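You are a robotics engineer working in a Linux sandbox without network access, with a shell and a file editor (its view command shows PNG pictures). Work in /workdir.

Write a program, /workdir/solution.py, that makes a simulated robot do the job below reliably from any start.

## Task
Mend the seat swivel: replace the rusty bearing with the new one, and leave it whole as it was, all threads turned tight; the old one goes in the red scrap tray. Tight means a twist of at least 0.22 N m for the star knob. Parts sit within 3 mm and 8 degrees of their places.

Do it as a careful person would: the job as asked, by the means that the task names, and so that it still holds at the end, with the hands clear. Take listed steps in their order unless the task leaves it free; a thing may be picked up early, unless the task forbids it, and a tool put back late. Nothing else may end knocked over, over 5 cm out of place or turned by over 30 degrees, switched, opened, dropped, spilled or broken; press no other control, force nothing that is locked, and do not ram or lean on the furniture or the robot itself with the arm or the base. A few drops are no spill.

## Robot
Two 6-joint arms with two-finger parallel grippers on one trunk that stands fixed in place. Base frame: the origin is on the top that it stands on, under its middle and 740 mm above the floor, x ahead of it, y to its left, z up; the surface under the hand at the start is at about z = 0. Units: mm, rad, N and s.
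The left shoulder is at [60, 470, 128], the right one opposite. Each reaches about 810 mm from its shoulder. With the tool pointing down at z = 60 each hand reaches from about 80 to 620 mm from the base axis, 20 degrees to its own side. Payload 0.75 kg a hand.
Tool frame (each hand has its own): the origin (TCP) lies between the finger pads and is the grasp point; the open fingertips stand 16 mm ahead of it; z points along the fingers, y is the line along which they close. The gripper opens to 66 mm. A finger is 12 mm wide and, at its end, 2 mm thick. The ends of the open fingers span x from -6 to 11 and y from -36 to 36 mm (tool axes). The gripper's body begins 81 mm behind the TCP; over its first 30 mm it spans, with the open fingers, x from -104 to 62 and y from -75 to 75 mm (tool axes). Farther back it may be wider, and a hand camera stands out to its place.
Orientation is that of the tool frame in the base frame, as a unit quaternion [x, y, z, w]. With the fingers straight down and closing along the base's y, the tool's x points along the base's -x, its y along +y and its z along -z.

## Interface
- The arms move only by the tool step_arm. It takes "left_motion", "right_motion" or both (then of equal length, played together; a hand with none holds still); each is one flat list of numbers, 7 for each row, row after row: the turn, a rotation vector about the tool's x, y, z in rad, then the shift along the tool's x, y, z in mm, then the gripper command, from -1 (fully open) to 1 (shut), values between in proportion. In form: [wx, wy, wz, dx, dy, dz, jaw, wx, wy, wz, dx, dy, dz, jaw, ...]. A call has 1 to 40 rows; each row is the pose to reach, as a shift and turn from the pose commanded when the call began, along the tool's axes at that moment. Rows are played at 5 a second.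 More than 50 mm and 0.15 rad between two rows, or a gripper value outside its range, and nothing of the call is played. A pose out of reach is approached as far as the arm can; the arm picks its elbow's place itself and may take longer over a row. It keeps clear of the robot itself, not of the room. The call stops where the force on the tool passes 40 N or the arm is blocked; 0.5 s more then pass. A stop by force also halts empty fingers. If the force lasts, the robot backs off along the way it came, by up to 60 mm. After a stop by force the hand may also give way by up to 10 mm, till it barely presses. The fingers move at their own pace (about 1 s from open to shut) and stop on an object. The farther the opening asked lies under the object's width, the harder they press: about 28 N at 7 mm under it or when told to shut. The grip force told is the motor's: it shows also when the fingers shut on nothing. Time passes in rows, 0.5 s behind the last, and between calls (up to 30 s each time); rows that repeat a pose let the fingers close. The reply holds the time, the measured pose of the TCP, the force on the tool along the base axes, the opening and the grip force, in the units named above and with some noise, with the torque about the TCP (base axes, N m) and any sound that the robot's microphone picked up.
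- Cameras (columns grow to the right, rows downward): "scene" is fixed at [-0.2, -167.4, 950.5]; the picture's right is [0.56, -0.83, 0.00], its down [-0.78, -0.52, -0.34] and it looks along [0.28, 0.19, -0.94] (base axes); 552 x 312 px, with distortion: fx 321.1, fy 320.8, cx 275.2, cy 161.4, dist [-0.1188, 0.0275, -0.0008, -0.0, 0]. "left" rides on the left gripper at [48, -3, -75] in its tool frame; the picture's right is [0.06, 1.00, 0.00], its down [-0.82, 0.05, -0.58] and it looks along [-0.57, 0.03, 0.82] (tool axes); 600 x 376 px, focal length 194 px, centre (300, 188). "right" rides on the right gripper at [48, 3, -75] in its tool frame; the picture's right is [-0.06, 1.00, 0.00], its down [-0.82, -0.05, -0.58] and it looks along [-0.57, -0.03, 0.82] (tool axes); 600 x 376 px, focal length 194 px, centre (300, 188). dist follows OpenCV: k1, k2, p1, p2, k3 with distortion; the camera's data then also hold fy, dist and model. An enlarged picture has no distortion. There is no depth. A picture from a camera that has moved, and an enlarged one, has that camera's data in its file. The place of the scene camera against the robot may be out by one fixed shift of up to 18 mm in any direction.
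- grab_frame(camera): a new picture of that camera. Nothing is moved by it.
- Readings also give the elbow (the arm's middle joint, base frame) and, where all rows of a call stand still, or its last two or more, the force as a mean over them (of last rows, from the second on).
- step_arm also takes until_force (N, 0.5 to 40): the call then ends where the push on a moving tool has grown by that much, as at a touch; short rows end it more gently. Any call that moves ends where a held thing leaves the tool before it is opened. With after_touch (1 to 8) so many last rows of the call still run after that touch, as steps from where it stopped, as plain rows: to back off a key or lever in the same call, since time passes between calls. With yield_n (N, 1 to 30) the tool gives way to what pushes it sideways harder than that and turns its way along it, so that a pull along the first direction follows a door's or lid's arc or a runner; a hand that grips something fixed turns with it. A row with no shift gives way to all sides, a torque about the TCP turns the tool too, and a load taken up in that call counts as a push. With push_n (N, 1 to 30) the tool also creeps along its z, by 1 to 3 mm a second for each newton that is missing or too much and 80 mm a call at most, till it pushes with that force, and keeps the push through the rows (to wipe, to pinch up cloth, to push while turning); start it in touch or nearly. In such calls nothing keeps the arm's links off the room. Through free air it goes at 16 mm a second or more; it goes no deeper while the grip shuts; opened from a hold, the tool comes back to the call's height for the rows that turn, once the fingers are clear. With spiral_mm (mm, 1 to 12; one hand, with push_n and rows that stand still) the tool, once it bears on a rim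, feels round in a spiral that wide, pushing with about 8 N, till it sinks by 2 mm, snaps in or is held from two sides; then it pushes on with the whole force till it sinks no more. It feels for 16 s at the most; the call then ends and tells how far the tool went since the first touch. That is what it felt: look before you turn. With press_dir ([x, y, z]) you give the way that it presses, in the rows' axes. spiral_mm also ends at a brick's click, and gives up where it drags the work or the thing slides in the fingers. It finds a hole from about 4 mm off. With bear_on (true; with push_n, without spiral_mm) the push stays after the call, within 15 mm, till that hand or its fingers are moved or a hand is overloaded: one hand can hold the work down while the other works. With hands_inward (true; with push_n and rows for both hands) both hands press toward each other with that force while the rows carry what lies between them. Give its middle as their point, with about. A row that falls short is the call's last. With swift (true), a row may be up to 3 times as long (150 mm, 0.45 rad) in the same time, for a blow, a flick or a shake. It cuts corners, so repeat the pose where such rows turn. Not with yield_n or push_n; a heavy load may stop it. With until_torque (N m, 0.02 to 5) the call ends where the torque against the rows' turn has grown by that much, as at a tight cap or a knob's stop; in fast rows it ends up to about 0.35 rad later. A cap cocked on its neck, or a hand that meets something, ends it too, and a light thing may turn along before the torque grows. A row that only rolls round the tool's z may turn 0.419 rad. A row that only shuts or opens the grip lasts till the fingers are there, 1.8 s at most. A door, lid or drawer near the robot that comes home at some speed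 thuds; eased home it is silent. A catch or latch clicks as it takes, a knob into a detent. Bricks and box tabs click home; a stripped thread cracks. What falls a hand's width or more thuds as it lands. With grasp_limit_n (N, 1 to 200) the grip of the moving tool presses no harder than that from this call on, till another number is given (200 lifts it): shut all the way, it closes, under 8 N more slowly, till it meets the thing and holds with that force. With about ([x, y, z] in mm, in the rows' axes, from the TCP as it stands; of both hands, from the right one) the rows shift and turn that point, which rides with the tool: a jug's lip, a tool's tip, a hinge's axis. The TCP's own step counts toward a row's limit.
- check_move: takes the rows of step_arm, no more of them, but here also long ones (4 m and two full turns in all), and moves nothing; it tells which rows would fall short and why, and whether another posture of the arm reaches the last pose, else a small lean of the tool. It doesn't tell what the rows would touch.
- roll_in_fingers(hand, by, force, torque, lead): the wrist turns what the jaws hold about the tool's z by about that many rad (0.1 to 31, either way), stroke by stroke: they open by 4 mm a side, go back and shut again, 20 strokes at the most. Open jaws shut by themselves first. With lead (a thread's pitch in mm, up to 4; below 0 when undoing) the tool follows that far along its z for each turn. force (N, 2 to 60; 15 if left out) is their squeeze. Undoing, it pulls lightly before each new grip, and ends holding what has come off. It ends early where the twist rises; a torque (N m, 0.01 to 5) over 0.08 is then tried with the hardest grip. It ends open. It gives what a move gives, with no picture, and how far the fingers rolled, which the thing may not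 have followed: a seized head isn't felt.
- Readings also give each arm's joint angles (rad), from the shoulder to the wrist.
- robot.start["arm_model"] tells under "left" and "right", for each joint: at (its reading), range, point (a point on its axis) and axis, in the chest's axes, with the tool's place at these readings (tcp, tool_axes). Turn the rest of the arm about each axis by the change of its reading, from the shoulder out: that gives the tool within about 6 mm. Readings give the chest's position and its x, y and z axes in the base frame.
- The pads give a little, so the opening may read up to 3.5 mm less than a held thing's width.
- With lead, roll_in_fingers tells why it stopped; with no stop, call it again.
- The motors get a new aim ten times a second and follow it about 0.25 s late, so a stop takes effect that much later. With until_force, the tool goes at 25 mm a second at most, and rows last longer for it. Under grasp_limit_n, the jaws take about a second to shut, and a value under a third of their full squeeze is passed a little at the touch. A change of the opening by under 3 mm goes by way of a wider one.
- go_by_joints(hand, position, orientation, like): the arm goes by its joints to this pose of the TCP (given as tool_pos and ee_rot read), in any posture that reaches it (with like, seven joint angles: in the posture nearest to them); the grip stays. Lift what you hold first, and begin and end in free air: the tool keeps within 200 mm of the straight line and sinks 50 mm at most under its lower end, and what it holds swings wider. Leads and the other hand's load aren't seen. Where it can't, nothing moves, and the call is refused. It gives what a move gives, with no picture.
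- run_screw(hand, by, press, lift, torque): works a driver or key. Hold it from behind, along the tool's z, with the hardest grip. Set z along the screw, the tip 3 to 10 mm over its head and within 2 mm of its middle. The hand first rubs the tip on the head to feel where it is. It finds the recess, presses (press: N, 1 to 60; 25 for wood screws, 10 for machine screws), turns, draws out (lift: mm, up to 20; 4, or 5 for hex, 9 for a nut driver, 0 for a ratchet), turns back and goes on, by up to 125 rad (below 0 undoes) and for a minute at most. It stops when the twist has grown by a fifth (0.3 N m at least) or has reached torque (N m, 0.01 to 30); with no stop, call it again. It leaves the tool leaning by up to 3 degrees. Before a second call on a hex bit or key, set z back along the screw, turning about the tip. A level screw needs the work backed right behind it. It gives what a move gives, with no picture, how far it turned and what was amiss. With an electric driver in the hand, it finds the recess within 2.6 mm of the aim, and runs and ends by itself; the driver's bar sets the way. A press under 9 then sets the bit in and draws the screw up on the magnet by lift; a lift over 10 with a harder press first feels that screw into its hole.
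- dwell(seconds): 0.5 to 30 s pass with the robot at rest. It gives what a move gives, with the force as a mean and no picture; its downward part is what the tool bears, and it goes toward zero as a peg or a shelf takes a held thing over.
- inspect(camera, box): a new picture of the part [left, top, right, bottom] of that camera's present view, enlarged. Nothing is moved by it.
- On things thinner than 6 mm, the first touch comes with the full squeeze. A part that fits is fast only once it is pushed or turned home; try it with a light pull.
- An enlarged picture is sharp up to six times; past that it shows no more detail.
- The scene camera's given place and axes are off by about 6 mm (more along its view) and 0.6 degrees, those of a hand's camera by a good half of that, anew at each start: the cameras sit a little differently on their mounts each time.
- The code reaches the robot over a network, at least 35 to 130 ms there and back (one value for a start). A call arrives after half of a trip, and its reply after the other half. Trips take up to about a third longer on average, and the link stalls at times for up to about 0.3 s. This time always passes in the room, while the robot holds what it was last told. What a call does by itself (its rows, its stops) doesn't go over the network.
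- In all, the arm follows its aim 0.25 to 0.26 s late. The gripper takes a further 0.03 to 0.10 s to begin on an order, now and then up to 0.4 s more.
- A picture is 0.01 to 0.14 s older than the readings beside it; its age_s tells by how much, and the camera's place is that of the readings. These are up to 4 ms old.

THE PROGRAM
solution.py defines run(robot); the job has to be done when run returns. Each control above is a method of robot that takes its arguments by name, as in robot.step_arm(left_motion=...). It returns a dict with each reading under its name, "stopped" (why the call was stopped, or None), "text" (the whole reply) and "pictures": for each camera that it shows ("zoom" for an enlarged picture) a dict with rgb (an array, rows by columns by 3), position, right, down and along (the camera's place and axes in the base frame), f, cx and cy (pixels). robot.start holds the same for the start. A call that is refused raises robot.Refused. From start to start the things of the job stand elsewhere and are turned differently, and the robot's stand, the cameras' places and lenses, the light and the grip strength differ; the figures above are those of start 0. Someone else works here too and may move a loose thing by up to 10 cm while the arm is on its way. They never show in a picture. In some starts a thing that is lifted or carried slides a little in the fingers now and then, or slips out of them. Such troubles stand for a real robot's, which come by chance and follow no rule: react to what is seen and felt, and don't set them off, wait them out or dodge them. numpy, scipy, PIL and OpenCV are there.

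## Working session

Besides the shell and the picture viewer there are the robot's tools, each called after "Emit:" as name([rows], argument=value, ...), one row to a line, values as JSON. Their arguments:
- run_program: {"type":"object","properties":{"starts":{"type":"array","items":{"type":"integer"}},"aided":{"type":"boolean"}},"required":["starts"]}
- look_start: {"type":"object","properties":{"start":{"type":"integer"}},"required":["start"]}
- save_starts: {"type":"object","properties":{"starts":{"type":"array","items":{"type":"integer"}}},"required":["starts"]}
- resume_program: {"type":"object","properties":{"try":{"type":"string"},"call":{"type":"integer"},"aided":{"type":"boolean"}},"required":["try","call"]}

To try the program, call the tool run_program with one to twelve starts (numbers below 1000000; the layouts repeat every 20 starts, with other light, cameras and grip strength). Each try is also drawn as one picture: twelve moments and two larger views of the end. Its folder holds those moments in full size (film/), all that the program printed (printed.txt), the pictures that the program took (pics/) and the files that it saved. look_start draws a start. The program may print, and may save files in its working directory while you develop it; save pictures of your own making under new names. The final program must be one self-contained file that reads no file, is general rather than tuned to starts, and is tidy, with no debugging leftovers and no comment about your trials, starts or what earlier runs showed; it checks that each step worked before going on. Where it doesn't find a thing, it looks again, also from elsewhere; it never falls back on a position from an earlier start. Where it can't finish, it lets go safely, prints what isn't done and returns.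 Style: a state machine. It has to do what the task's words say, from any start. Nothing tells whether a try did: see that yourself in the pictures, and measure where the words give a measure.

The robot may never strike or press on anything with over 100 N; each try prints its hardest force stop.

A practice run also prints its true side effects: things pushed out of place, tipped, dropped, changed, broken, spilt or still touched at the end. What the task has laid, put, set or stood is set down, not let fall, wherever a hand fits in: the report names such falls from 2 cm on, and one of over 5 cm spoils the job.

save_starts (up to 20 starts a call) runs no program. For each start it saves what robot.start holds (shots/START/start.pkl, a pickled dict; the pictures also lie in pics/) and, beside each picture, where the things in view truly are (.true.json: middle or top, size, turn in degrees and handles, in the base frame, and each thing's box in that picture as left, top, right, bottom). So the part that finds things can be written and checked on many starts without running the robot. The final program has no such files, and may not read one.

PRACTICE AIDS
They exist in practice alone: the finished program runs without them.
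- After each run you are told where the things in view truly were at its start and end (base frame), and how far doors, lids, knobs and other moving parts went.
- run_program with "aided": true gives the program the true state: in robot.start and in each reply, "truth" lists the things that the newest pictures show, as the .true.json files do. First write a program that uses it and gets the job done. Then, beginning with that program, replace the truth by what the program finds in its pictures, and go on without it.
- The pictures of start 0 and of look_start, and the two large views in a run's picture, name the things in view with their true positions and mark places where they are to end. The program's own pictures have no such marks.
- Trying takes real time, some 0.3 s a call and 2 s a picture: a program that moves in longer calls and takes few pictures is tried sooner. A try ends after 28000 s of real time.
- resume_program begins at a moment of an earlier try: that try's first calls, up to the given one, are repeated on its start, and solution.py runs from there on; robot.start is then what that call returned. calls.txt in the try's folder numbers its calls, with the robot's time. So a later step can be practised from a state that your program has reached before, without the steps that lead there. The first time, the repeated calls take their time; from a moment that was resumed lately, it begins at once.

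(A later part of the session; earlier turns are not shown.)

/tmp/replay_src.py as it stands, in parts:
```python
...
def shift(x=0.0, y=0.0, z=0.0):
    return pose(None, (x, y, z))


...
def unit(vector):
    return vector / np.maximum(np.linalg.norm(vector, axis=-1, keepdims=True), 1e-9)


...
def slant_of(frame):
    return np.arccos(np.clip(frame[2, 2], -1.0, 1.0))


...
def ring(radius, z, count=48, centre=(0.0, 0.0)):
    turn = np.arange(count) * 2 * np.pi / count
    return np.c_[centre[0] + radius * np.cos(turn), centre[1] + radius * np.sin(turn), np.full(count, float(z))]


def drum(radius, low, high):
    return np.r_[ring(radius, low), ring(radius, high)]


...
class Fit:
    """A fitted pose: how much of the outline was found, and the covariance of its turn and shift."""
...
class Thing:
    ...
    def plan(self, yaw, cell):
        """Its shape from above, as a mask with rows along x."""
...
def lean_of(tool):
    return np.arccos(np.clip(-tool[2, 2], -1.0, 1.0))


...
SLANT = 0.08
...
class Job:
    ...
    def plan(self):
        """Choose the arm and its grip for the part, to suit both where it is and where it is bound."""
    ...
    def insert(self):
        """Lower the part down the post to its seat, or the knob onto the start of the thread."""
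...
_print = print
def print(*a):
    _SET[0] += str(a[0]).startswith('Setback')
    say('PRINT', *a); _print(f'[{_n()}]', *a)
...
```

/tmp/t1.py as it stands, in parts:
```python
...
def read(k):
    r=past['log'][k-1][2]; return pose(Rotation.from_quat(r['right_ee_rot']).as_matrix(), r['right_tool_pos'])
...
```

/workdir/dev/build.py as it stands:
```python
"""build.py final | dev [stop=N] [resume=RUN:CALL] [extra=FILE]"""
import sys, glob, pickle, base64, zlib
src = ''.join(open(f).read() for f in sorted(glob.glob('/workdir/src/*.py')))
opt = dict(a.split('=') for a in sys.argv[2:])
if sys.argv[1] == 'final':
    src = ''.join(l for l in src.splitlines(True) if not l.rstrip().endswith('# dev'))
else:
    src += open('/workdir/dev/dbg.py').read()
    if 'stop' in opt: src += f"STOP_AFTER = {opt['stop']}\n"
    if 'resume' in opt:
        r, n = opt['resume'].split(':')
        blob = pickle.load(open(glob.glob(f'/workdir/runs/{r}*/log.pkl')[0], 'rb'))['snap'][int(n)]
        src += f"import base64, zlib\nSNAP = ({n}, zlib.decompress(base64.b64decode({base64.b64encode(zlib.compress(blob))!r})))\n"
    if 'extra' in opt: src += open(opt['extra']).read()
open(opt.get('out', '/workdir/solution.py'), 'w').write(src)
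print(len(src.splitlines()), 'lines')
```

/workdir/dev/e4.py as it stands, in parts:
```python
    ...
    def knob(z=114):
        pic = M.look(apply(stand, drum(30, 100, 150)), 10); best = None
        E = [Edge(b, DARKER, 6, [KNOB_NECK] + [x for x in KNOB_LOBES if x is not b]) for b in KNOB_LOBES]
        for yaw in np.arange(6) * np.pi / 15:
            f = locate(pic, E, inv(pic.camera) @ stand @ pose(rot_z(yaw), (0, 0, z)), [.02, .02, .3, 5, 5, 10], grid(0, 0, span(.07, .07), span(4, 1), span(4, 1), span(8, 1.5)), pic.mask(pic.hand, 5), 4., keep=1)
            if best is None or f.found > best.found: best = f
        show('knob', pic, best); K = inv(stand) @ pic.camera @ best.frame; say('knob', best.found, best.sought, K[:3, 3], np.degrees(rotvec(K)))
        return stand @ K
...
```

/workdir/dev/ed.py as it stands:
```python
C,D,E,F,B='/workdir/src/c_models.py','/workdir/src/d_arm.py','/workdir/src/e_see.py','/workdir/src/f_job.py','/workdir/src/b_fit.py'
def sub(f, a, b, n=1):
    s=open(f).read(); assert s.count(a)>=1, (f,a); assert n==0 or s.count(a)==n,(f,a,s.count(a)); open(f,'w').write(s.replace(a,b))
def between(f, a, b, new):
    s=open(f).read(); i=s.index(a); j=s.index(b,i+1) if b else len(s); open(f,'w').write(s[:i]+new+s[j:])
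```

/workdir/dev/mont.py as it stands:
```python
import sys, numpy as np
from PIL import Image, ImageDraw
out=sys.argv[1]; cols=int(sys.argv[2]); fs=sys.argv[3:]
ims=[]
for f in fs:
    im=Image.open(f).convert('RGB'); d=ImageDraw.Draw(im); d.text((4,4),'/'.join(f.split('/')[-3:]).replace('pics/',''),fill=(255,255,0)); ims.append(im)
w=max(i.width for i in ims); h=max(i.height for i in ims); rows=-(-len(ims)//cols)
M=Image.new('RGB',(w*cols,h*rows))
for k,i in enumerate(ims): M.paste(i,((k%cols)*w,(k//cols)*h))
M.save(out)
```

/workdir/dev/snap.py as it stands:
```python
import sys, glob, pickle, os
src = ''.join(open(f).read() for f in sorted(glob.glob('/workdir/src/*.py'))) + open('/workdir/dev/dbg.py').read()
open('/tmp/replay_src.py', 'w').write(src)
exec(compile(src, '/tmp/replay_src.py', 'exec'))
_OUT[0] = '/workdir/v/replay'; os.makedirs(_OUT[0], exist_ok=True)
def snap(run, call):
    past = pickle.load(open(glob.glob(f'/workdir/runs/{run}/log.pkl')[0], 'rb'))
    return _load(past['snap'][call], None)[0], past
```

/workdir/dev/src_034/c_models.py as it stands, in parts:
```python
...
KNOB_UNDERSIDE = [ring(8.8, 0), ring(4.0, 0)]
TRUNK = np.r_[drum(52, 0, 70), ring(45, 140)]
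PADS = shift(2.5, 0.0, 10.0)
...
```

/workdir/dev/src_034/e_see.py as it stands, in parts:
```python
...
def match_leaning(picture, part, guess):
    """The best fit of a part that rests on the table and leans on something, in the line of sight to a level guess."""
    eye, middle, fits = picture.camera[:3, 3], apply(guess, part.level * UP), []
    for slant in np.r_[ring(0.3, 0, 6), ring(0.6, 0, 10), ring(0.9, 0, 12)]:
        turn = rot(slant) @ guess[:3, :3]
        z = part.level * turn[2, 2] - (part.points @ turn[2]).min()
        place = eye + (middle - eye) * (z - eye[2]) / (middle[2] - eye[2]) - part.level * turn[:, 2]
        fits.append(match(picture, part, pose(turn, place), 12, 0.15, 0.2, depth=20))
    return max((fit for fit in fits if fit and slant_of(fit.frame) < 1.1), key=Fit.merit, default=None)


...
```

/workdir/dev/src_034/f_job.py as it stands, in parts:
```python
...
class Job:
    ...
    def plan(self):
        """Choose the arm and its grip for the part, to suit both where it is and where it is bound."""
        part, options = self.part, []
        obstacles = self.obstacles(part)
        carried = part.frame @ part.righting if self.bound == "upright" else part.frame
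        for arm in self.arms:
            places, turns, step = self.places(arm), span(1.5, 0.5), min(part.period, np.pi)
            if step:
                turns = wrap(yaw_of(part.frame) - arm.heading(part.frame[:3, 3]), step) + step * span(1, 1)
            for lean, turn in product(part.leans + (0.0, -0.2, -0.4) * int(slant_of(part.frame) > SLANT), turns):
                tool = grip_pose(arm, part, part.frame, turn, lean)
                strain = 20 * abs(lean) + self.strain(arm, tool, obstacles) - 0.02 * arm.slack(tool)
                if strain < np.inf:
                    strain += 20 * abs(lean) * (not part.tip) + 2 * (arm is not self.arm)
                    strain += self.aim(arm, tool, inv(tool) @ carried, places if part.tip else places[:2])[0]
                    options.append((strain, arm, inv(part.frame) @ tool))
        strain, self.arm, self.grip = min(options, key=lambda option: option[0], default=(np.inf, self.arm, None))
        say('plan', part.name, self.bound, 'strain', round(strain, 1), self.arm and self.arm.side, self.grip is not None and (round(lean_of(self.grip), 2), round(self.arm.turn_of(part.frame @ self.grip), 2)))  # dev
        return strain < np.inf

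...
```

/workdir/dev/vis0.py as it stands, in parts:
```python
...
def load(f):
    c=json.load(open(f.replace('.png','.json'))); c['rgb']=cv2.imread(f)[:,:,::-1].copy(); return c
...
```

View /workdir/v/m.png

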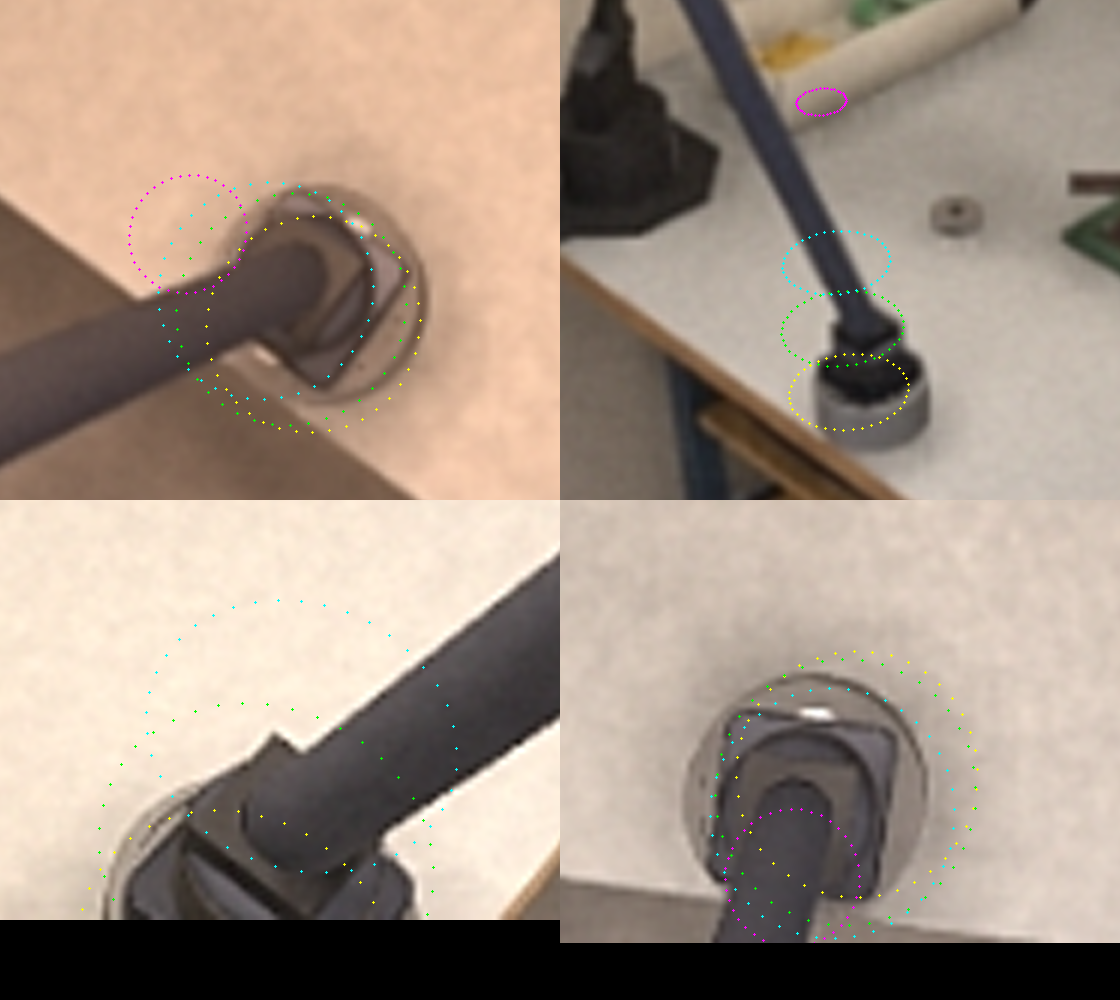

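```bash
cd /workdir; echo 105; awk -F'[][]' '$2>=498 && $2<=535' runs/034_start105/say.txt | grep -v "=0\.[0-5]" | cut -c1-170 | head -34; echo 108;  awk -F'[][]' '$2>=400 && $2<=440' runs/034_start108/say.txt | grep -v "=0\.[0-5]" | cut -c1-170 | head -60
```

```text
105
[498] STATE wind star knob post right t 719.7
[501]   see stand 293/303=0.97
[501] sight right innov [-0.01 -0.02  0.11] [ 0.21 -0.34 -0.23] left [-0.01 -0.01 -0.18] J6 -2.22
[502]   see star knob 249/286=0.87 z 112.8 tint [ 0.02 -0.03] off [-1.41  0.3   1.99] [-0.01 -0.11  0.5 ]
[502] knob [  0.82  -0.23 112.83] 113.52599714741454
[502] STATE grasp star knob post right t 723.5
[504] settle 2 [-0.2  -0.01  0.48] [-0.49  0.47 -0.72] push 6.3
[505] shut star knob 39.6 [-0.   -0.03 -0.82]
[505] STATE screw star knob post right t 730.2
[507] stroke 133.8 -2.1 0.07
[508] STATE wind star knob post right t 736.9
[511]   see stand 290/299=0.97
[511] sight right innov [-0.08  0.02 -0.12] [ 0.01  0.42 -0.24] left [ 0.04  0.14 -0.18] J6 -2.22
[512]   see star knob 250/287=0.87 z 111.7 tint [ 0.02 -0.03] off [-0.39  0.91  0.09] [-0.14  0.03  1.29]
[512] knob [  0.87  -0.1  111.74] -174.00074240666973
[512] STATE grasp star knob post right t 740.7
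[520] settle 8 [ 0.51 -0.29 -0.09] [0.93 0.54 7.67] push 7.7
[520] PRINT Setback: the hand does not get to its place
[520] STATE recover star knob post right t 757.4
[521] STATE take_stock star knob post right t 758.5
[525]   see stand 243/264=0.92
[525] sight right innov [-0.54  0.32  0.01] [1.13 1.85 0.83] left [0.79 1.24 0.53] J6 -0.01
[526]   see star knob 199/211=0.94 z 112.6 tint [-0.01 -0.09] off [0.92 0.79 0.09] [-0.47 -0.78  0.48]
[526] STATE choose star knob post right t 763.2
[526] plan star knob post strain 38.9 right (np.float64(0.0), np.float64(-0.27))
[526] STATE approach star knob post right t 763.2
[529]   see stand 231/237=0.97
[529] sight right innov [ 0.25 -0.26 -0.03] [-0.76 -0.35 -0.3 ] left [-0.6  -0.43 -0.11] J6 0.26
[530]   see star knob 237/272=0.87 z 112.3 tint [ 0.01 -0.07] off [-0.12 -0.21 -0.33] [ 0.65 -0.1  -0.22]
[530] STATE wind star knob post right t 768.7
[532]   see stand 314/328=0.96
[532] sight right innov [-0.14  0.07 -0.03] [ 0.26 -0.09  0.1 ] left [0.16 0.14 0.02] J6 -2.24
[533]   see star knob 243/279=0.87 z 112.5 tint [ 0.03 -0.03] off [-1.89 -0.54  0.23] [-0.51  0.19 -0.15]
[533] knob [  1.08   0.06 112.49] -173.88458586077311
108
[401] settle 7 [-0.2  -0.04  0.08] [ 0.08 -0.06 -0.95] push 4.8
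[402] shut star knob 39.7 [-0.03 -0.52 -1.05]
[402] STATE lift star knob post left t 539.4
[405]   see star knob 167/168=0.99 z 30.5 tint [ 0.01 -0.07] off [ 0.51 -0.27 -0.3 ] [ 0.18  0.41 -0.42]
[405] STATE carry star knob post left t 542.0
[405] held star knob slide 0.5 z 0.7 tilt 0.011
[405] aim star knob post 1.3 [327.57  40.08 109.5 ]
[409]   see star knob 154/167=0.92 z 138.8 tint [ 0.01 -0.06] off [ 0.03  0.05 -0.01] [ 0.22 -0.15  0.1 ]
[409] STATE line_up star knob post left t 548.6
[412]   see stand 212/215=0.99
[412] sight left innov [ 0.08 -0.23  0.15] [-0.74 -0.07 -0.03] left [-0.44 -0.07 -0.01] J6 -2.8
[415] settle 3 [ 0.17  0.01 -0.32] [ 0.18  0.01 -1.01] push 6.5
[416]   see star knob 155/169=0.92 z 125.2 tint [ 0.02 -0.04] off [-0.15  0.25  0.24] [0.03 0.11 0.05]
[417]   see stand 218/220=0.99
[417] sight left innov [ 0.09 -0.06 -0.05] [-0.22  0.36 -0.22] left [-0.12  0.08 -0.09] J6 -2.79
[417] held star knob slide 0.2 z 1.0 tilt 0.013
[417] STATE insert star knob post left t 557.8
[418]   lower 3.6 [-0.1   0.49] push 14.7 5.1 [ 6.1 -9.   8.6]
[419]   lower 3.5 [0.1  0.27] push 18.6 9.3 [ 5.  -9.2 12.8]
[420]   see star knob 158/170=0.93 z 121.3 tint [ 0.02 -0.04] off [0.05 0.04 0.07] [-0.05 -0.15  0.09]
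[420] inserted star knob over rest 3.6 [0.1  0.27]
[420] PRINT Setback: the star knob does not go down the post
[420] STATE recover star knob post left t 560.2
[422] STATE carry star knob post left t 562.5
[422] held star knob slide 0.2 z 1.1 tilt 0.01
[422] aim star knob post 3.8 [327.57  40.08 109.5 ]
[426]   see star knob 158/169=0.93 z 138.3 tint [ 0.01 -0.06] off [ 0.07 -0.23 -0.23] [-0.05  0.09 -0.15]
[426] STATE line_up star knob post left t 566.7
[429]   see stand 208/211=0.99
[429] sight left innov [ 0.2  -0.16 -0.04] [-0.67 -0.06  0.17] left [-0.38 -0.32  0.13] J6 -2.79
[432] settle 3 [-0.03 -0.09  0.03] [0.23 0.4  0.69] push 4.7
[433]   see star knob 156/170=0.92 z 126.9 tint [ 0.02 -0.04] off [-0.11  0.22  0.18] [0.11 0.01 0.05]
[434]   see stand 217/221=0.98
[434] sight left innov [0.01 0.05 0.03] [ 0.6  -0.56 -0.25] left [ 0.29 -0.22 -0.18] J6 -2.79
[434] held star knob slide 0.2 z 1.0 tilt 0.012
[434] STATE insert star knob post left t 575.8
[435]   lower 3.9 [0.49 0.34] push 10.2 2.1 [ 5.4 -6.7  5.6]
[436]   lower 1.9 [-0.49 -0.82] push 6.1 0.2 [ 2.9 -4.   3.7]
[437]   lower 0.0 [-0.39 -1.42] push 16.9 7.4 [ 5.6 -9.2 10.9]
[438]   lower 0.1 [-0.38 -1.42] push 18.8 9.6 [ 5.9 -8.5 13.1]
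[438] inserted star knob over rest 0.1 [-0.38 -1.42]
[438] STATE screw star knob post left t 580.2
```

```bash
cd /workdir; echo 121; awk -F'[][]' '$2>=322 && $2<=362' runs/034_start121/say.txt | grep -v "=0\.[0-5]" | cut -c1-170 | head -44; echo 123;  awk -F'[][]' '$2>=250 && $2<=345' runs/034_start123/say.txt | grep -v "=0\.[0-6]\|lower\|sight" | cut -c1-210 | head -64
```

```text
121
[322]   see spider 356/363=0.98 z 131.4 tint [0.2 0.1] off [ 0.09  0.08 -3.76] [-0.11 -0.13  0.2 ]
[322] STATE line_up spider post right t 430.4
[323]   see stand 186/194=0.96
[323] sight right innov [ 0.13 -0.    0.08] [-0.12 -0.67 -0.44] left [-0.01 -0.3  -0.19] J6 -0.72
[330] settle 7 [-0.3   0.11  0.08] [-0.71 -0.57 -1.81] push 8.2
[331]   see spider 366/378=0.97 z 124.3 tint [0.21 0.1 ] off [-0.09 -0.08  0.06] [-0.04  0.08  0.07]
[332]   see stand 199/204=0.98
[332] sight right innov [ 0.23 -0.06  0.04] [ 0.37 -0.33  0.21] left [ 0.17 -0.41  0.17] J6 -0.72
[332] STATE insert spider post right t 445.1
[333]   lower 45.5 [-0.62 -0.51] push 6.8 0.1 [ 6.7 10.1  0.1]
[334]   lower 40.1 [0.02 0.03] push 6.1 0.1 [6.3 8.8 0.1]
[335]   lower 32.2 [-0.32 -0.14] push 5.1 -0.2 [ 5.4  7.8 -0.3]
[336]   lower 29.5 [-1.62  0.94] push 5.3 0.3 [4.5 7.8 0.2]
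[337]   lower 28.2 [-1.72  1.15] push 7.9 2.6 [5.1 7.9 2.6]
[338]   lower 28.2 [-1.72  1.05] push 5.9 1.9 [3.  6.3 2. ]
[339]   lower 28.2 [-1.62  1.05] push -1.7 0.3 [-2.6 -2.4  0.4]
[340]   lower 28.2 [-1.52  1.05] push -1.6 1.0 [-4.  -3.5  1.1]
[341]   lower 28.1 [-1.63  1.15] push 6.7 7.8 [-0.5  0.1  7.9]
[342]   see spider 368/378=0.97 z 100.2 tint [0.21 0.11] off [-0.04 -0.07  0.03] [-0.04  0.1   0.06]
[342] inserted spider over rest 28.2 [-1.63  1.15]
[342] PRINT Setback: the spider does not go down the post
[342] STATE recover spider post right t 456.2
[344] STATE carry spider post right t 459.6
[344] held spider slide 1.7 z -3.0 tilt 0.013
[344] aim spider post 2.3 [334.66  -6.78  72.  ]
[346]   see spider 366/376=0.97 z 132.5 tint [0.2 0.1] off [0.03 0.03 0.04] [ 0.07 -0.01 -0.  ]
[346] STATE line_up spider post right t 460.6
[347]   see stand 203/208=0.98
[347] sight right innov [ 0.25 -0.1   0.01] [-0.05 -0.28  0.15] left [-0.13 -0.54  0.14] J6 -0.7
[350] settle 3 [-0.13  0.31  0.05] [-0.47  0.43 -0.52] push 9.8
[351]   see spider 361/376=0.96 z 125.5 tint [0.2  0.09] off [ 0.01  0.01 -0.  ] [ 0.01 -0.02 -0.01]
[352]   see stand 189/193=0.98
[352] sight right innov [-0.02 -0.04 -0.12] [-0.14  0.13  0.05] left [-0.09  0.08  0.04] J6 -0.71
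[352] STATE insert spider post right t 467.1
[353]   lower 45.7 [-0.94  0.04] push 9.0 -0.3 [10.  14.2 -0.9]
[354]   lower 41.4 [-0.22  0.18] push 7.4 0.1 [ 8.  11.4 -0.6]
[355]   lower 31.8 [-0.62 -0.67] push 7.6 -0.2 [ 7.9 12.  -1.1]
[356]   lower 31.9 [-0.22 -0.26] push 6.5 0.2 [ 6.8  9.9 -0.6]
[357]   lower 31.9 [-0.32 -0.36] push 5.4 1.6 [4.5 6.3 0.8]
[358]   lower 31.7 [0.07 0.15] push 3.9 0.4 [ 5.1  5.9 -0.3]
[359]   lower 31.0 [-0.4  -1.05] push -10.4 -3.5 [-6.1 -8.1 -4.4]
[360]   lower 30.0 [-0.5  -0.55] push -4.7 0.2 [-3.  -4.2 -0.6]
[361]   lower 27.8 [0.07 0.56] push -4.3 -0.1 [-3.  -4.  -1.1]
[362]   lower 26.0 [-0.03  0.36] push -0.6 1.4 [-0.2 -0.6  0.5]
123
[252]   see rusty bearing 304/305=1.00 z 6.4 tint [0.58 0.51] off [-0.39 -0.91  0.64] [-0.62  0.26 -0.  ]
[252] spotted rusty bearing tip 0.0 [ 311.93 -248.61    6.43] slant 0.0 scrapped True
[252] STATE choose rusty bearing tray right t 381.9
[252] plan new bearing post strain 7.9 left (np.float64(0.25), np.float64(0.0))
[252] STATE approach new bearing post left t 381.9
[257]   see new bearing 247/263=0.94 z 5.6 tint [0.04 0.05] off [ 6.18 -8.63 -0.42] [0.59 1.85 0.  ]
[257] spotted new bearing tip 0.0 [435.66 217.23   5.65] slant 0.0 scrapped True
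[259]   see new bearing 273/281=0.97 z 4.8 tint [0.06 0.07] off [ 1.76  0.04 -0.8 ] [ 0.76  1.97 -0.  ]
[259] spotted new bearing tip 0.0 [437.41 217.27   4.85] slant 0.0 scrapped True
[259] STATE grasp new bearing post left t 391.1
[263] settle 2 [ 0.17 -0.11 -0.1 ] [-0.49 -0.35 -0.31] push 5.9
[264] shut new bearing 51.3 [-0.37  0.35 -0.32]
[264] STATE lift new bearing post left t 399.3
[267]   see new bearing 234/247=0.95 z 30.7 tint [0.05 0.06] off [ 0.71 -0.97 -0.36] [ 0.55  1.57 -0.  ]
[267] STATE carry new bearing post left t 402.2
[267] held new bearing slide 1.7 z 0.0 tilt 0.028
[267] aim new bearing post 0.2 [344.02  -8.72  56.  ]
[268]   >> step_arm {} stopped in row 11 (left hand): the held thing left the tool; the commanded pose is now the measured one | heard: thud | stopped in row 11 (left hand): the held thing left the tool; the co
[268] PRINT Setback: the arm was stopped
[268] STATE recover new bearing post left t 405.7
[271] STATE take_stock new bearing post left t 410.3
[272]   see new bearing 266/286=0.93 z 7.0 tint [0.03 0.01] off [-13.48  -4.85   7.05] [0.5  1.56 0.  ]
[274]   see new bearing 253/272=0.93 z 5.5 tint [0.03 0.01] off [-0.22  1.25  5.53] [-0.89  0.39 -0.  ]
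[276]   see new bearing tip1.6 110/140=0.79 z 19.0 tint [0.02 0.02] off [ 0.85 -5.93  0.01] [ 0.23  1.53 -3.25]
[278]   see new bearing 65/67=0.97 z 4.0 tint [0.03 0.01] off [ 0.85 -7.27 -1.64] [-19.08  -6.98  -0.13]
[278]   see new bearing 66/73=0.90 z 6.8 tint [0.03 0.01] off [ 1.96 -2.43 -0.03] [ -6.4  -12.09  -0.02]
[278]   see new bearing 64/70=0.91 z 4.3 tint [0.03 0.01] off [ 4.05 -0.42 -2.53] [  0.09 -14.89  -0.14]
[278]   see new bearing 63/68=0.93 z 4.7 tint [0.03 0.  ] off [-0.42  1.64 -2.58] [ 5.69 -2.14 -0.05]
[278]   see new bearing 53/58=0.91 z 4.3 tint [0.03 0.01] off [-2.6  -0.87 -2.97] [-1.79  1.64  0.01]
[278]   see new bearing 62/66=0.94 z 4.9 tint [0.03 0.01] off [-3.18 -4.14 -1.46] [-9.95  4.8  -0.1 ]
[278]   see new bearing 61/77=0.79 z 24.8 tint [0.03 0.01] off [-1.71  3.11 10.09] [-17.22  -2.79  -0.08]
[278]   see new bearing 62/75=0.83 z 15.2 tint [0.03 0.01] off [ 0.72 -2.97  2.57] [-15.27 -13.11  -0.1 ]
[278]   see new bearing 67/73=0.92 z 6.9 tint [0.03 0.01] off [ 9.79 -4.53 -2.03] [ -8.65 -28.31   0.34]
[278]   see new bearing 64/71=0.90 z 6.7 tint [0.03 0.01] off [ 9.95  2.24 -2.74] [  9.75 -27.39  -0.02]
[278]   see new bearing 64/69=0.93 z 5.0 tint [0.03 0.01] off [ 8.18  6.18 -5.03] [ 15.39 -20.64   0.11]
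[278]   see new bearing 60/66=0.91 z 5.7 tint [0.03 0.01] off [ 1.71  7.67 -5.69] [16.93 -7.66 -0.13]
[278]   see new bearing 57/68=0.84 z 6.2 tint [0.03 0.01] off [-4.15  5.1  -5.82] [10.06  2.83  0.02]
[278]   see new bearing 57/68=0.84 z 5.6 tint [0.03 0.01] off [-8.51 -0.87 -5.59] [-3.24 12.79 -0.11]
[278]   see new bearing 59/67=0.88 z 5.7 tint [0.03 0.01] off [-8.85 -6.43 -3.77] [-12.8   17.42   0.05]
[278]   see new bearing 58/76=0.76 z 23.3 tint [0.03 0.02] off [-1.82  2.68  9.74] [-10.79  10.63  -0.07]
[278]   see new bearing 48/68=0.71 z 13.9 tint [0.03 0.01] off [ 4.6  -4.45 -2.56] [ -8.1  -10.35  -0.05]
[278]   see new bearing 48/67=0.72 z 10.3 tint [0.02 0.  ] off [ 8.33 -2.16 -5.71] [ -2.39 -10.03  -0.01]
[278]   see new bearing 54/71=0.76 z 13.2 tint [0.03 0.01] off [0.27 9.33 0.24] [ 3.36 -6.54  0.01]
[278]   see new bearing 56/72=0.78 z 9.6 tint [0.03 0.01] off [-5.21 10.03 -3.16] [21.62  4.24  0.14]
[278]   see new bearing 56/69=0.81 z 14.4 tint [0.03 0.01] off [-5.06  1.55 -3.14] [2.31 4.39 0.01]
[278]   see new bearing 58/71=0.82 z 17.5 tint [0.03 0.02] off [-3.81 -0.99  0.21] [-0.81  9.06 -0.01]
[278]   see new bearing 54/74=0.73 z 16.4 tint [0.03 0.02] off [-4.21 -4.55  1.05] [-13.38  11.61  -0.24]
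[279]   see new bearing 244/265=0.92 z 5.1 tint [0.03 0.01] off [-0.28  0.14 -1.83] [-1.43 -1.72 -0.  ]
[279] spotted new bearing tip 0.0 [422.78 214.25   5.53] slant 0.0 scrapped True
[279] STATE choose new bearing post left t 410.3
[279] plan new bearing post strain 5.9 left (np.float64(0.25), np.float64(0.0))
[279] STATE approach new bearing post left t 410.3
[282]   see new bearing 270/281=0.96 z 5.7 tint [0.05 0.06] off [5.09 0.31 0.14] [0.68 2.   0.  ]
[282] spotted new bearing tip 0.0 [427.87 214.54   5.67] slant 0.0 scrapped True
[289]   see new bearing 40/46=0.87 z 17.0 tint [0.01 0.03] off [0.6  0.54 9.55] [1.8  5.02 0.01]
[289]   see new bearing 41/46=0.89 z 16.8 tint [0.01 0.03] off [0.19 0.29 9.51] [10.2  -9.17 -0.  ]
[289]   see new bearing 43/49=0.88 z 21.9 tint [0.01 0.03] off [-5.17 -1.35  9.62] [-15.07   4.91   0.  ]
[289]   see new bearing 42/49=0.86 z 22.0 tint [0.01 0.03] off [0.56 0.52 8.82] [ -8.6  -14.87  -0.01]
[290]   see new bearing 173/215=0.80 z 27.3 tint [0.02 0.03] off [-13.27  10.78   0.91] [-0.25 -0.11 -0.  ]
[290]   see new bearing 62/89=0.70 z 5.6 tint [0.03 0.06] off [ -0.24 -13.61  -8.73] [-0.57  3.2  -0.  ]
[290] spotted new bearing tip 0.0 [526.7   97.73  27.29] slant 0.34 scrapped True
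[290] STATE choose new bearing post left t 422.4
[290] plan new bearing post strain 101.8 left (np.float64(0.36), np.float64(0.41))
[290] STATE approach new bearing post left t 422.4
```

```bash
cd /workdir; awk -F'[][]' '$2>=282 && $2<=345' runs/034_start123/say.txt | awk '!/see new bearing [0-9][0-9]\//' | grep -v "lower\|sight" | cut -c1-170 | head -64; ls runs/034_start123/f028[3-9]* runs/034_start123/f029* | head -20 | tr '\n' ' '
```

```text
[282]   see new bearing 270/281=0.96 z 5.7 tint [0.05 0.06] off [5.09 0.31 0.14] [0.68 2.   0.  ]
[282] spotted new bearing tip 0.0 [427.87 214.54   5.67] slant 0.0 scrapped True
[284]   see new bearing tip1.6 43/114=0.38 z 1.9 tint [0.01 0.02] off [12.31 -0.5   1.94] [ -0.18   0.25 -32.3 ]
[286]   see new bearing tip1.6 48/181=0.27 z 0.3 tint [0.03 0.05] off [ 5.39 10.29  0.29] [ 0.06 -0.22 67.14]
[287]   see new bearing tip1.6 57/146=0.39 z -2.2 tint [-0.24  0.27] off [-7.18  2.6  -2.2 ] [ 0.27 -1.74  4.37]
[288]   see new bearing 100/294=0.34 z -4.6 tint [0.01 0.03] off [ 6.66  9.79 -4.6 ] [-0.08  0.16  0.  ]
[288]   see new bearing tip1.6 56/144=0.39 z 6.2 tint [0.08 0.08] off [6.05 6.02 6.15] [  0.36   2.04 -42.74]
[289]   see new bearing tip1.6 50/124=0.40 z 1.1 tint [0.06 0.04] off [ 5.11 -9.06  1.07] [-1.27  2.49 71.26]
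[290]   see new bearing 173/215=0.80 z 27.3 tint [0.02 0.03] off [-13.27  10.78   0.91] [-0.25 -0.11 -0.  ]
[290]   see new bearing tip1.6 72/166=0.43 z -1.6 tint [0.02 0.03] off [13.66  0.4  -1.61] [-1.46  2.43 82.88]
[290] spotted new bearing tip 0.0 [526.7   97.73  27.29] slant 0.34 scrapped True
[290] STATE choose new bearing post left t 422.4
[290] plan new bearing post strain 101.8 left (np.float64(0.36), np.float64(0.41))
[290] STATE approach new bearing post left t 422.4
[297]   see new bearing 100/273=0.37 z 32.1 tint [0.05 0.07] off [ 2.33 -8.62  8.29] [-7.84  1.12 -0.  ]
[297]   see new bearing tip1.6 64/139=0.46 z 0.8 tint [0.05 0.06] off [10.04  7.62  0.81] [  0.47   1.03 -78.24]
[299]   see new bearing tip1.6 72/140=0.51 z -0.1 tint [0.05 0.05] off [ 0.4  -5.68 -0.09] [ 0.4   0.04 96.98]
[300]   see new bearing tip1.6 70/120=0.58 z 1.5 tint [0.04 0.05] off [  8.61 -13.39   1.5 ] [ -2.21  -2.29 -91.  ]
[301]   see new bearing tip1.6 58/133=0.44 z 2.5 tint [0.11 0.22] off [12.17 -2.34  2.5 ] [-0.29 -0.1  90.66]
[302]   see new bearing 202/250=0.81 z -4.1 tint [0.12 0.08] off [ 0.6  -2.3  -0.36] [-0.31 -0.17 -0.  ]
[302]   see new bearing tip1.6 83/165=0.50 z 2.4 tint [0.04 0.05] off [  3.81 -12.88   2.37] [ -1.44  -2.38 -81.04]
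[302] spotted new bearing tip 0.0 [543.65 141.47  -4.08] slant 0.94 scrapped True
[302] STATE choose new bearing post left t 444.6
[302] plan new bearing post strain inf left False
[302] plan new bearing table strain inf left False
[302] PRINT Setback: no hand can get at the new bearing
[302] STATE recover new bearing table left t 444.6
[304] STATE take_stock new bearing table left t 453.6
[305]   see new bearing tip1.6 71/153=0.46 z 2.0 tint [0.05 0.05] off [  2.25 -10.19   2.04] [ -2.07  -2.12 -89.28]
[307]   see new bearing tip1.6 70/182=0.38 z 2.1 tint [0.04 0.04] off [ -6.8  -14.82   2.12] [ -0.9   -1.14 -89.66]
[308]   see new bearing tip1.6 58/142=0.41 z -0.7 tint [-0.02  0.21] off [ 8.49 -2.78 -0.73] [0.3  0.94 5.5 ]
[309]   see new bearing tip1.6 71/138=0.51 z 2.5 tint [0.05 0.05] off [  8.6  -12.74   2.46] [-2.92  3.6  88.38]
[312]   see stand 428/439=0.97
[313]   see new bearing 111/281=0.40 z 54.1 tint [0.18 0.08] off [-0.47  1.2  -4.91] [0.01 0.02 0.  ]
[315]   see new bearing 108/299=0.36 z 78.7 tint [0.07 0.08] off [-3.25  5.13  1.73] [ 0.5  -0.06 -0.  ]
[316]   see new bearing 113/318=0.36 z 88.7 tint [0.04 0.1 ] off [-6.51  7.39  2.69] [-0.09 -0.25  0.  ]
[319]   see new bearing tip1.6 80/161=0.50 z 1.1 tint [0.02 0.03] off [  2.02 -11.22   1.13] [  1.43   1.97 -78.47]
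[321]   see new bearing tip1.6 71/159=0.45 z 27.7 tint [0.19 0.08] off [13.29  9.36  2.69] [-1.16  1.24 88.02]
[322]   see new bearing tip1.6 69/153=0.45 z 0.9 tint [0.02 0.03] off [-4.64 14.71  0.88] [  0.66   0.32 -89.  ]
[323]   see new bearing tip1.6 56/123=0.46 z -1.2 tint [-0.   -0.01] off [-2.32  0.74 -1.21] [-0.02  0.72 30.77]
[324]   see new bearing 100/328=0.30 z -12.0 tint [ 0.12 -0.07] off [-17.36   2.99 -12.02] [-0.07 -0.76 -0.  ]
[324]   see new bearing tip1.6 66/196=0.34 z 1.9 tint [ 0.12 -0.06] off [ 4.01 -9.33  1.94] [ -0.16  -1.72 -36.01]
[325]   see new bearing tip1.6 37/80=0.46 z 2.0 tint [-0.07 -0.18] off [  5.97 -10.42   1.95] [-0.63  1.6  82.78]
[326]   see new bearing tip1.6 46/73=0.63 z -0.6 tint [0.02 0.04] off [ 1.01  7.33 -0.61] [  1.95   3.12 -57.88]
[328]   see new bearing 149/270=0.55 z -15.9 tint [ 0.02 -0.01] off [ -6.82   9.27 -15.85] [0.95 0.22 0.  ]
[328]   see new bearing tip1.6 88/160=0.55 z 0.2 tint [ 0.02 -0.02] off [ 2.37 -9.85  0.16] [ 0.21 -0.23 74.9 ]
[329]   see new bearing 122/264=0.46 z -10.2 tint [-0.01 -0.01] off [ -0.82   6.62 -10.24] [-0.27  0.07  0.  ]
[329]   see new bearing tip1.6 81/147=0.55 z 0.9 tint [-0.01 -0.01] off [12.88 -1.31  0.91] [ 0.26  1.03 34.04]
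[330]   see new bearing tip1.6 50/84=0.60 z -3.8 tint [0.01 0.03] off [-10.22   9.54  -3.83] [ 0.11 -1.83 29.69]
[331]   see new bearing tip1.6 42/70=0.60 z 0.4 tint [0.02 0.04] off [11.15 -0.89  0.39] [ -0.48  -1.12 -13.91]
[332]   see new bearing tip1.6 48/78=0.62 z 0.7 tint [0.01 0.04] off [-16.46   3.04   0.71] [  0.28  -0.45 -63.28]
[335]   see new bearing 3/11=0.27 z -7.3 tint [0.01 0.01] off [-6.37 13.11 -7.32] [-0.01 -0.01 -0.  ]
[335]   see new bearing tip1.6 0/0=0.00 z -1.3 tint [0. 0.] off [-12.18  10.45  -1.26] [ -0.    -0.   -94.92]
[337]   see new bearing 257/267=0.96 z 4.7 tint [0.04 0.05] off [-4.82 -0.62  4.68] [0.2  0.38 0.  ]
[337] spotted new bearing tip 0.0 [482.68 255.88   4.68] slant 0.0 scrapped True
[337] STATE choose new bearing table left t 475.6
[337] plan new bearing post strain 6.7 left (np.float64(0.25), np.float64(0.0))
[337] STATE approach new bearing post left t 475.6
[340]   see new bearing 250/267=0.94 z 3.5 tint [0.05 0.06] off [ 4.87 -3.23 -1.17] [0.08 0.34 0.  ]
[340] spotted new bearing tip 0.0 [487.12 252.08   3.51] slant 0.0 scrapped True
[342]   see new bearing 275/283=0.97 z 2.7 tint [0.06 0.06] off [ 0.96 -0.11 -0.83] [ 0.09  0.58 -0.  ]
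[342] spotted new bearing tip 0.0 [488.06 251.86   2.68] slant 0.0 scrapped True
[342] STATE grasp new bearing post left t 482.3
[345] settle 1 [-0.08 -0.04 -0.1 ] [-0.49 -0.79 -0.35] push 5.4
runs/034_start123/f0284_132_new_bearing.jpg runs/034_start123/f0284_133_new_bearing_tip1.6.jpg runs/034_start123/f0286_134_new_bearing.jpg runs/034_start123/f0286_135_new_bearing_tip1.6.jpg runs/034_start123/f0287_136_new_bearing.jpg runs/034_start123/f0287_137_new_bearing_tip1.6.jpg runs/034_start123/f0288_138_new_bearing.jpg runs/034_start123/f0288_139_new_bearing_tip1.6.jpg runs/034_start123/f0289_140_new_bearing.jpg runs/034_start123/f0289_141_new_bearing_tip1.6.jpg runs/034_start123/f0289_142_new_bearing.jpg runs/034_start123/f0289_143_new_bearing.jpg runs/034_start123/f0289_144_new_bearing.jpg runs/034_start123/f0289_145_new_bearing.jpg runs/034_start123/f0289_146_new_bearing.jpg runs/034_start123/f0289_147_new_bearing.jpg runs/034_start123/f0289_148_new_bearing.jpg runs/034_start123/f0289_149_new_bearing.jpg runs/034_start123/f0289_150_new_bearing.jpg runs/034_start123/f0289_151_new_bearing.jpg 
```

```bash
cd /workdir; R=runs/034_start123; python dev/mont.py v/m.png 3 $(ls $R/f0282_*|head -1) $(ls $R/f0284_*|head -1) $(ls $R/f0286_*|head -1) $(ls $R/f0289_*|head -1) $(ls $R/f0290_*|head -1) $(ls $R/f0297_*|head -1) $(ls $R/f0302_*|head -1) $(ls $R/f0337_*|head -1) $(ls $R/f0342_*|head -1); cat > /tmp/q.py <<'E'
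import pickle,cv2
past=pickle.load(open('/workdir/runs/034_start123/log.pkl','rb'))
for n in (285,298):
    name,kw,r=past['log'][n-1]
    print(n,name)
    for k,p in r['pictures'].items(): cv2.imwrite(f'/workdir/v/p{n}.png', cv2.imdecode(p['rgb'], 1)[:, :, ::-1])
E
python /tmp/q.py; python dev/mont.py v/m2.png 2 v/p285.png v/p298.png
```

```text
285 grab_frame
298 grab_frame
```

View /workdir/v/m.png

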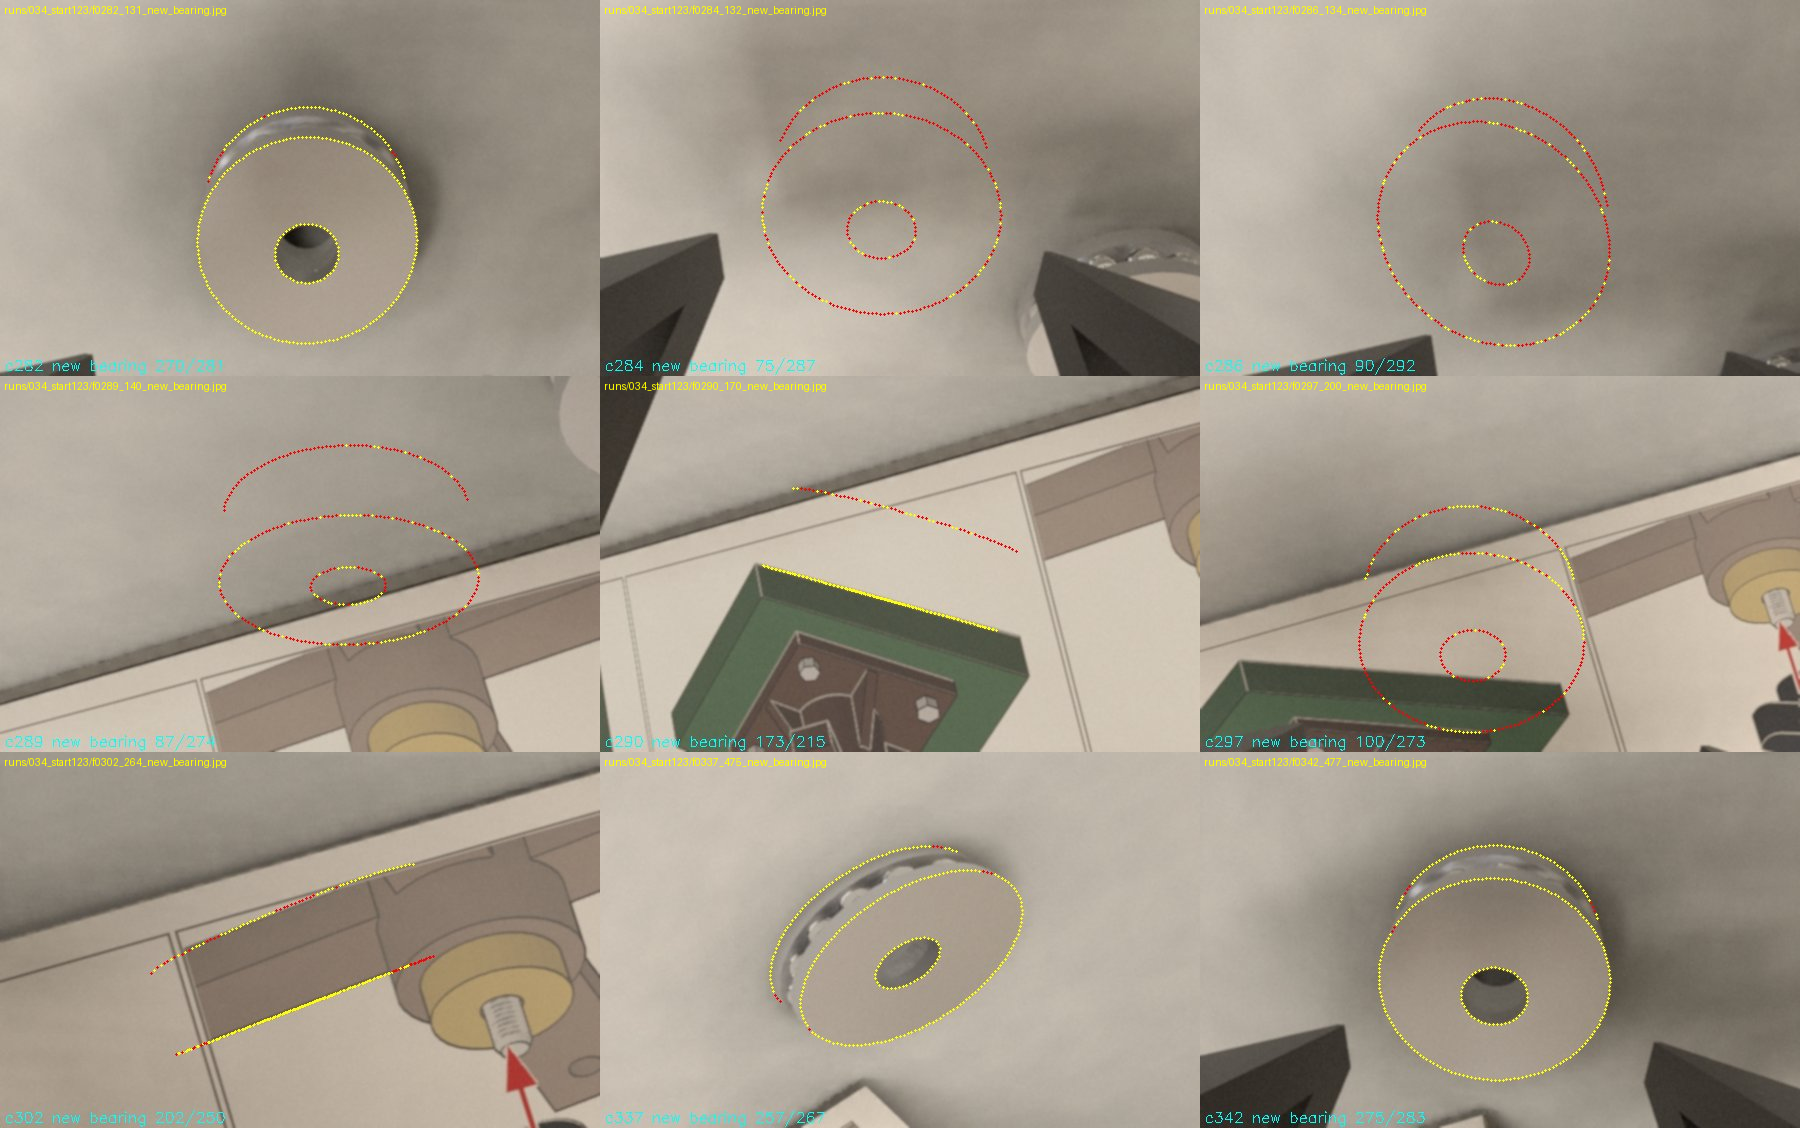

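View /workdir/v/m2.png

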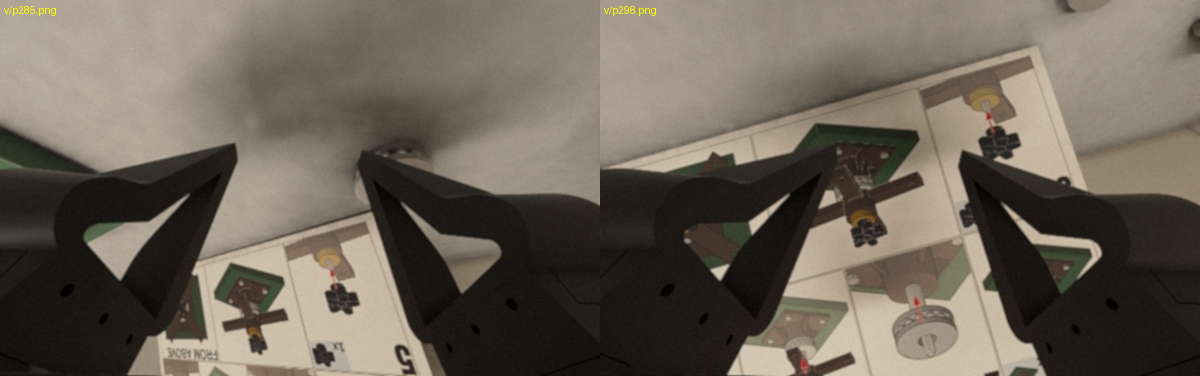

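```bash
cd /workdir; python - <<'E'
import sys; sys.path.insert(0,'dev')
from ed import *
sub(C, "TRUNK = np.r_[drum(52, 0, 70), ring(45, 140)]", "TRUNK = np.r_[drum(52, 25, 50), ring(46, 66), ring(32, 100), ring(18, 135), ring(18, 170)]")
sub(E, '''leans on something, in the line of sight to a level guess."""''', '''leans on something, in the line of sight to a level guess.
    It must show its face: seen edge on, it would fit any two straight lines."""''')
sub(E, """    return max((fit for fit in fits if fit and slant_of(fit.frame) < 1.1), key=Fit.merit, default=None)
""", """    fits = [fit for fit in fits if fit and fit.frame[:3, 2] @ unit(eye - fit.frame[:3, 3]) > 0.35]
    return max((fit for fit in fits if slant_of(fit.frame) < 1.1), key=Fit.merit, default=None)
""")
sub(F, '''        """Choose the arm and its grip for the part, to suit both where it is and where it is bound."""
        part, options = self.part, []
''', '''        """Choose the arm and its grip for the part, to suit both where it is and where it is bound.
        To fetch a loose part out of a tight corner, the hand may lean farther than it otherwise does."""
        part, options = self.part, []
        leans = part.leans + (0.0, -0.2, -0.4) * int(slant_of(part.frame) > SLANT)
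        if self.bound == "table" and part not in self.stack:
            leans += 0.3, 0.45, 0.58, 0.75
''')
sub(F, "product(part.leans + (0.0, -0.2, -0.4) * int(slant_of(part.frame) > SLANT), turns)", "product(leans, turns)")
E
cat > /tmp/q.py <<'E'
exec(open('/workdir/dev/snap.py').read())
say = lambda *a: None
job, past = snap('034_start111', 362)
part = job.part = job.collar
job.knob.frame = shift(250, 280, 0)
_print('      ' + ''.join(f'{y:5d}' for y in range(-140, 141, 20)))
for x in range(160, -1, -20):
    row = ''
    for y in range(-140, 141, 20):
        part.frame = shift(x, y, 0)
        if np.hypot(x, y) < 66: row += '    #'; continue
        for job.bound in ('post', 'table'):
            if job.plan(): row += f' {job.bound[0]}{lean_of(job.grip):3.1f}'; break
        else: row += '    .'
    _print(f'{x:5d}', row)
E
time python /tmp/q.py; cat dev/lean_set.py | head -30
```

```text
       -140 -120 -100  -80  -60  -40  -20    0   20   40   60   80  100  120  140
  160  p0.3 p0.3 p0.3 p0.3 p0.3 p0.3 p0.3 p0.3 p0.3 p0.3 p0.3 p0.3 p0.3 p0.3 p0.3
  140  p0.3 p0.2 p0.3 p0.3 p0.3 p0.3 p0.3 p0.3 p0.3 p0.3 p0.3 p0.3 p0.3 p0.3 p0.3
  120  p0.3 p0.3 p0.3 p0.3 p0.3 p0.3 p0.3 p0.3 p0.3 p0.3 p0.3 p0.2 p0.3 p0.3 p0.3
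  100  p0.3 p0.3 p0.3 p0.3 p0.3 p0.4 p0.4 p0.4 p0.4 p0.4 p0.3 p0.3 p0.3 p0.3 p0.3
   80  p0.3 p0.3 p0.3 p0.4 p0.4 p0.4 t0.6 t0.6 t0.6 p0.4 p0.4 p0.4 p0.3 p0.3 p0.3
   60  p0.3 p0.3 p0.3 p0.4 t0.6 t0.6    #    #    # t0.6 t0.6 p0.4 p0.3 p0.3 p0.3
   40  p0.3 p0.3 p0.4 p0.4 t0.6    #    #    #    #    # t0.6 p0.4 p0.4 p0.3 p0.2
   20  p0.3 p0.3 p0.4 t0.6    #    #    #    #    #    #    # t0.6 p0.4 p0.3 p0.3
    0  p0.3 p0.3 p0.4 t0.6    #    #    #    #    #    #    # t0.6 p0.4 p0.3 p0.3
exec(open('/workdir/dev/snap.py').read())
TRUE={86:('spider',(265,-1,28)),88:('spider',(292,130,30)),89:('spider',(234,-91,22)),94:('spider',(298,-46,72)),96:('spider',(272,63,60)),97:('spider',(309,-95,31)),99:('spider',(255,101,26)),103:('spider',(285,-93,31)),90:('old',(340,-51,20))}
def cases(s, most=6):
    d=f'/workdir/runs/030_start{s}'
    P=pickle.load(open(d+'/log.pkl','rb')); L=P['log']
    n=[int(l[1:l.index(']')]) for l in open(d+'/say.txt') if 'PRINT DROP' in l][-1]
    k0=min(k for k in P['snap'] if k>n+3)
    job,_=_load(P['snap'][k0],None)
    job.spider.falls={}; job.old.falls=make_collar().falls
    part=getattr(job,TRUE[s][0]); part.lie(0.0)
    true=job.stand[:3,3]+np.array(TRUE[s][1])-[349,39 if TRUE[s][1][1]>40 or s==90 else -11,0]
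    out=[]
    for k in range(n,len(L)):
        name,kw,r=L[k]
        if 'left_tool_pos' in r:
            for a in job.arms: a.note(r)
        if name=='grab_frame':
            arm=job.arms[kw['camera']=='right']
            class R:
                def grab_frame(s,camera): return _unpack(r)
            arm.robot=R(); arm.carried=[]
            pic=arm.look()
            px=pic.project(apply(inv(pic.camera),true))
            if pic.inside(px,10) and not pic.covered(px,pic.mask(pic.hand,4)) and all(np.abs(pic.camera-o.camera).max()>5 for _,o in out): out.append((k+1,pic))
    return job,part,true,out[:most]
real	0m3.782s
user	0m3.513s
sys	0m0.123s
```

```bash
cd /workdir; python dev/build.py dev stop=8 resume=034_start111:350
```

```text
1923 lines
```

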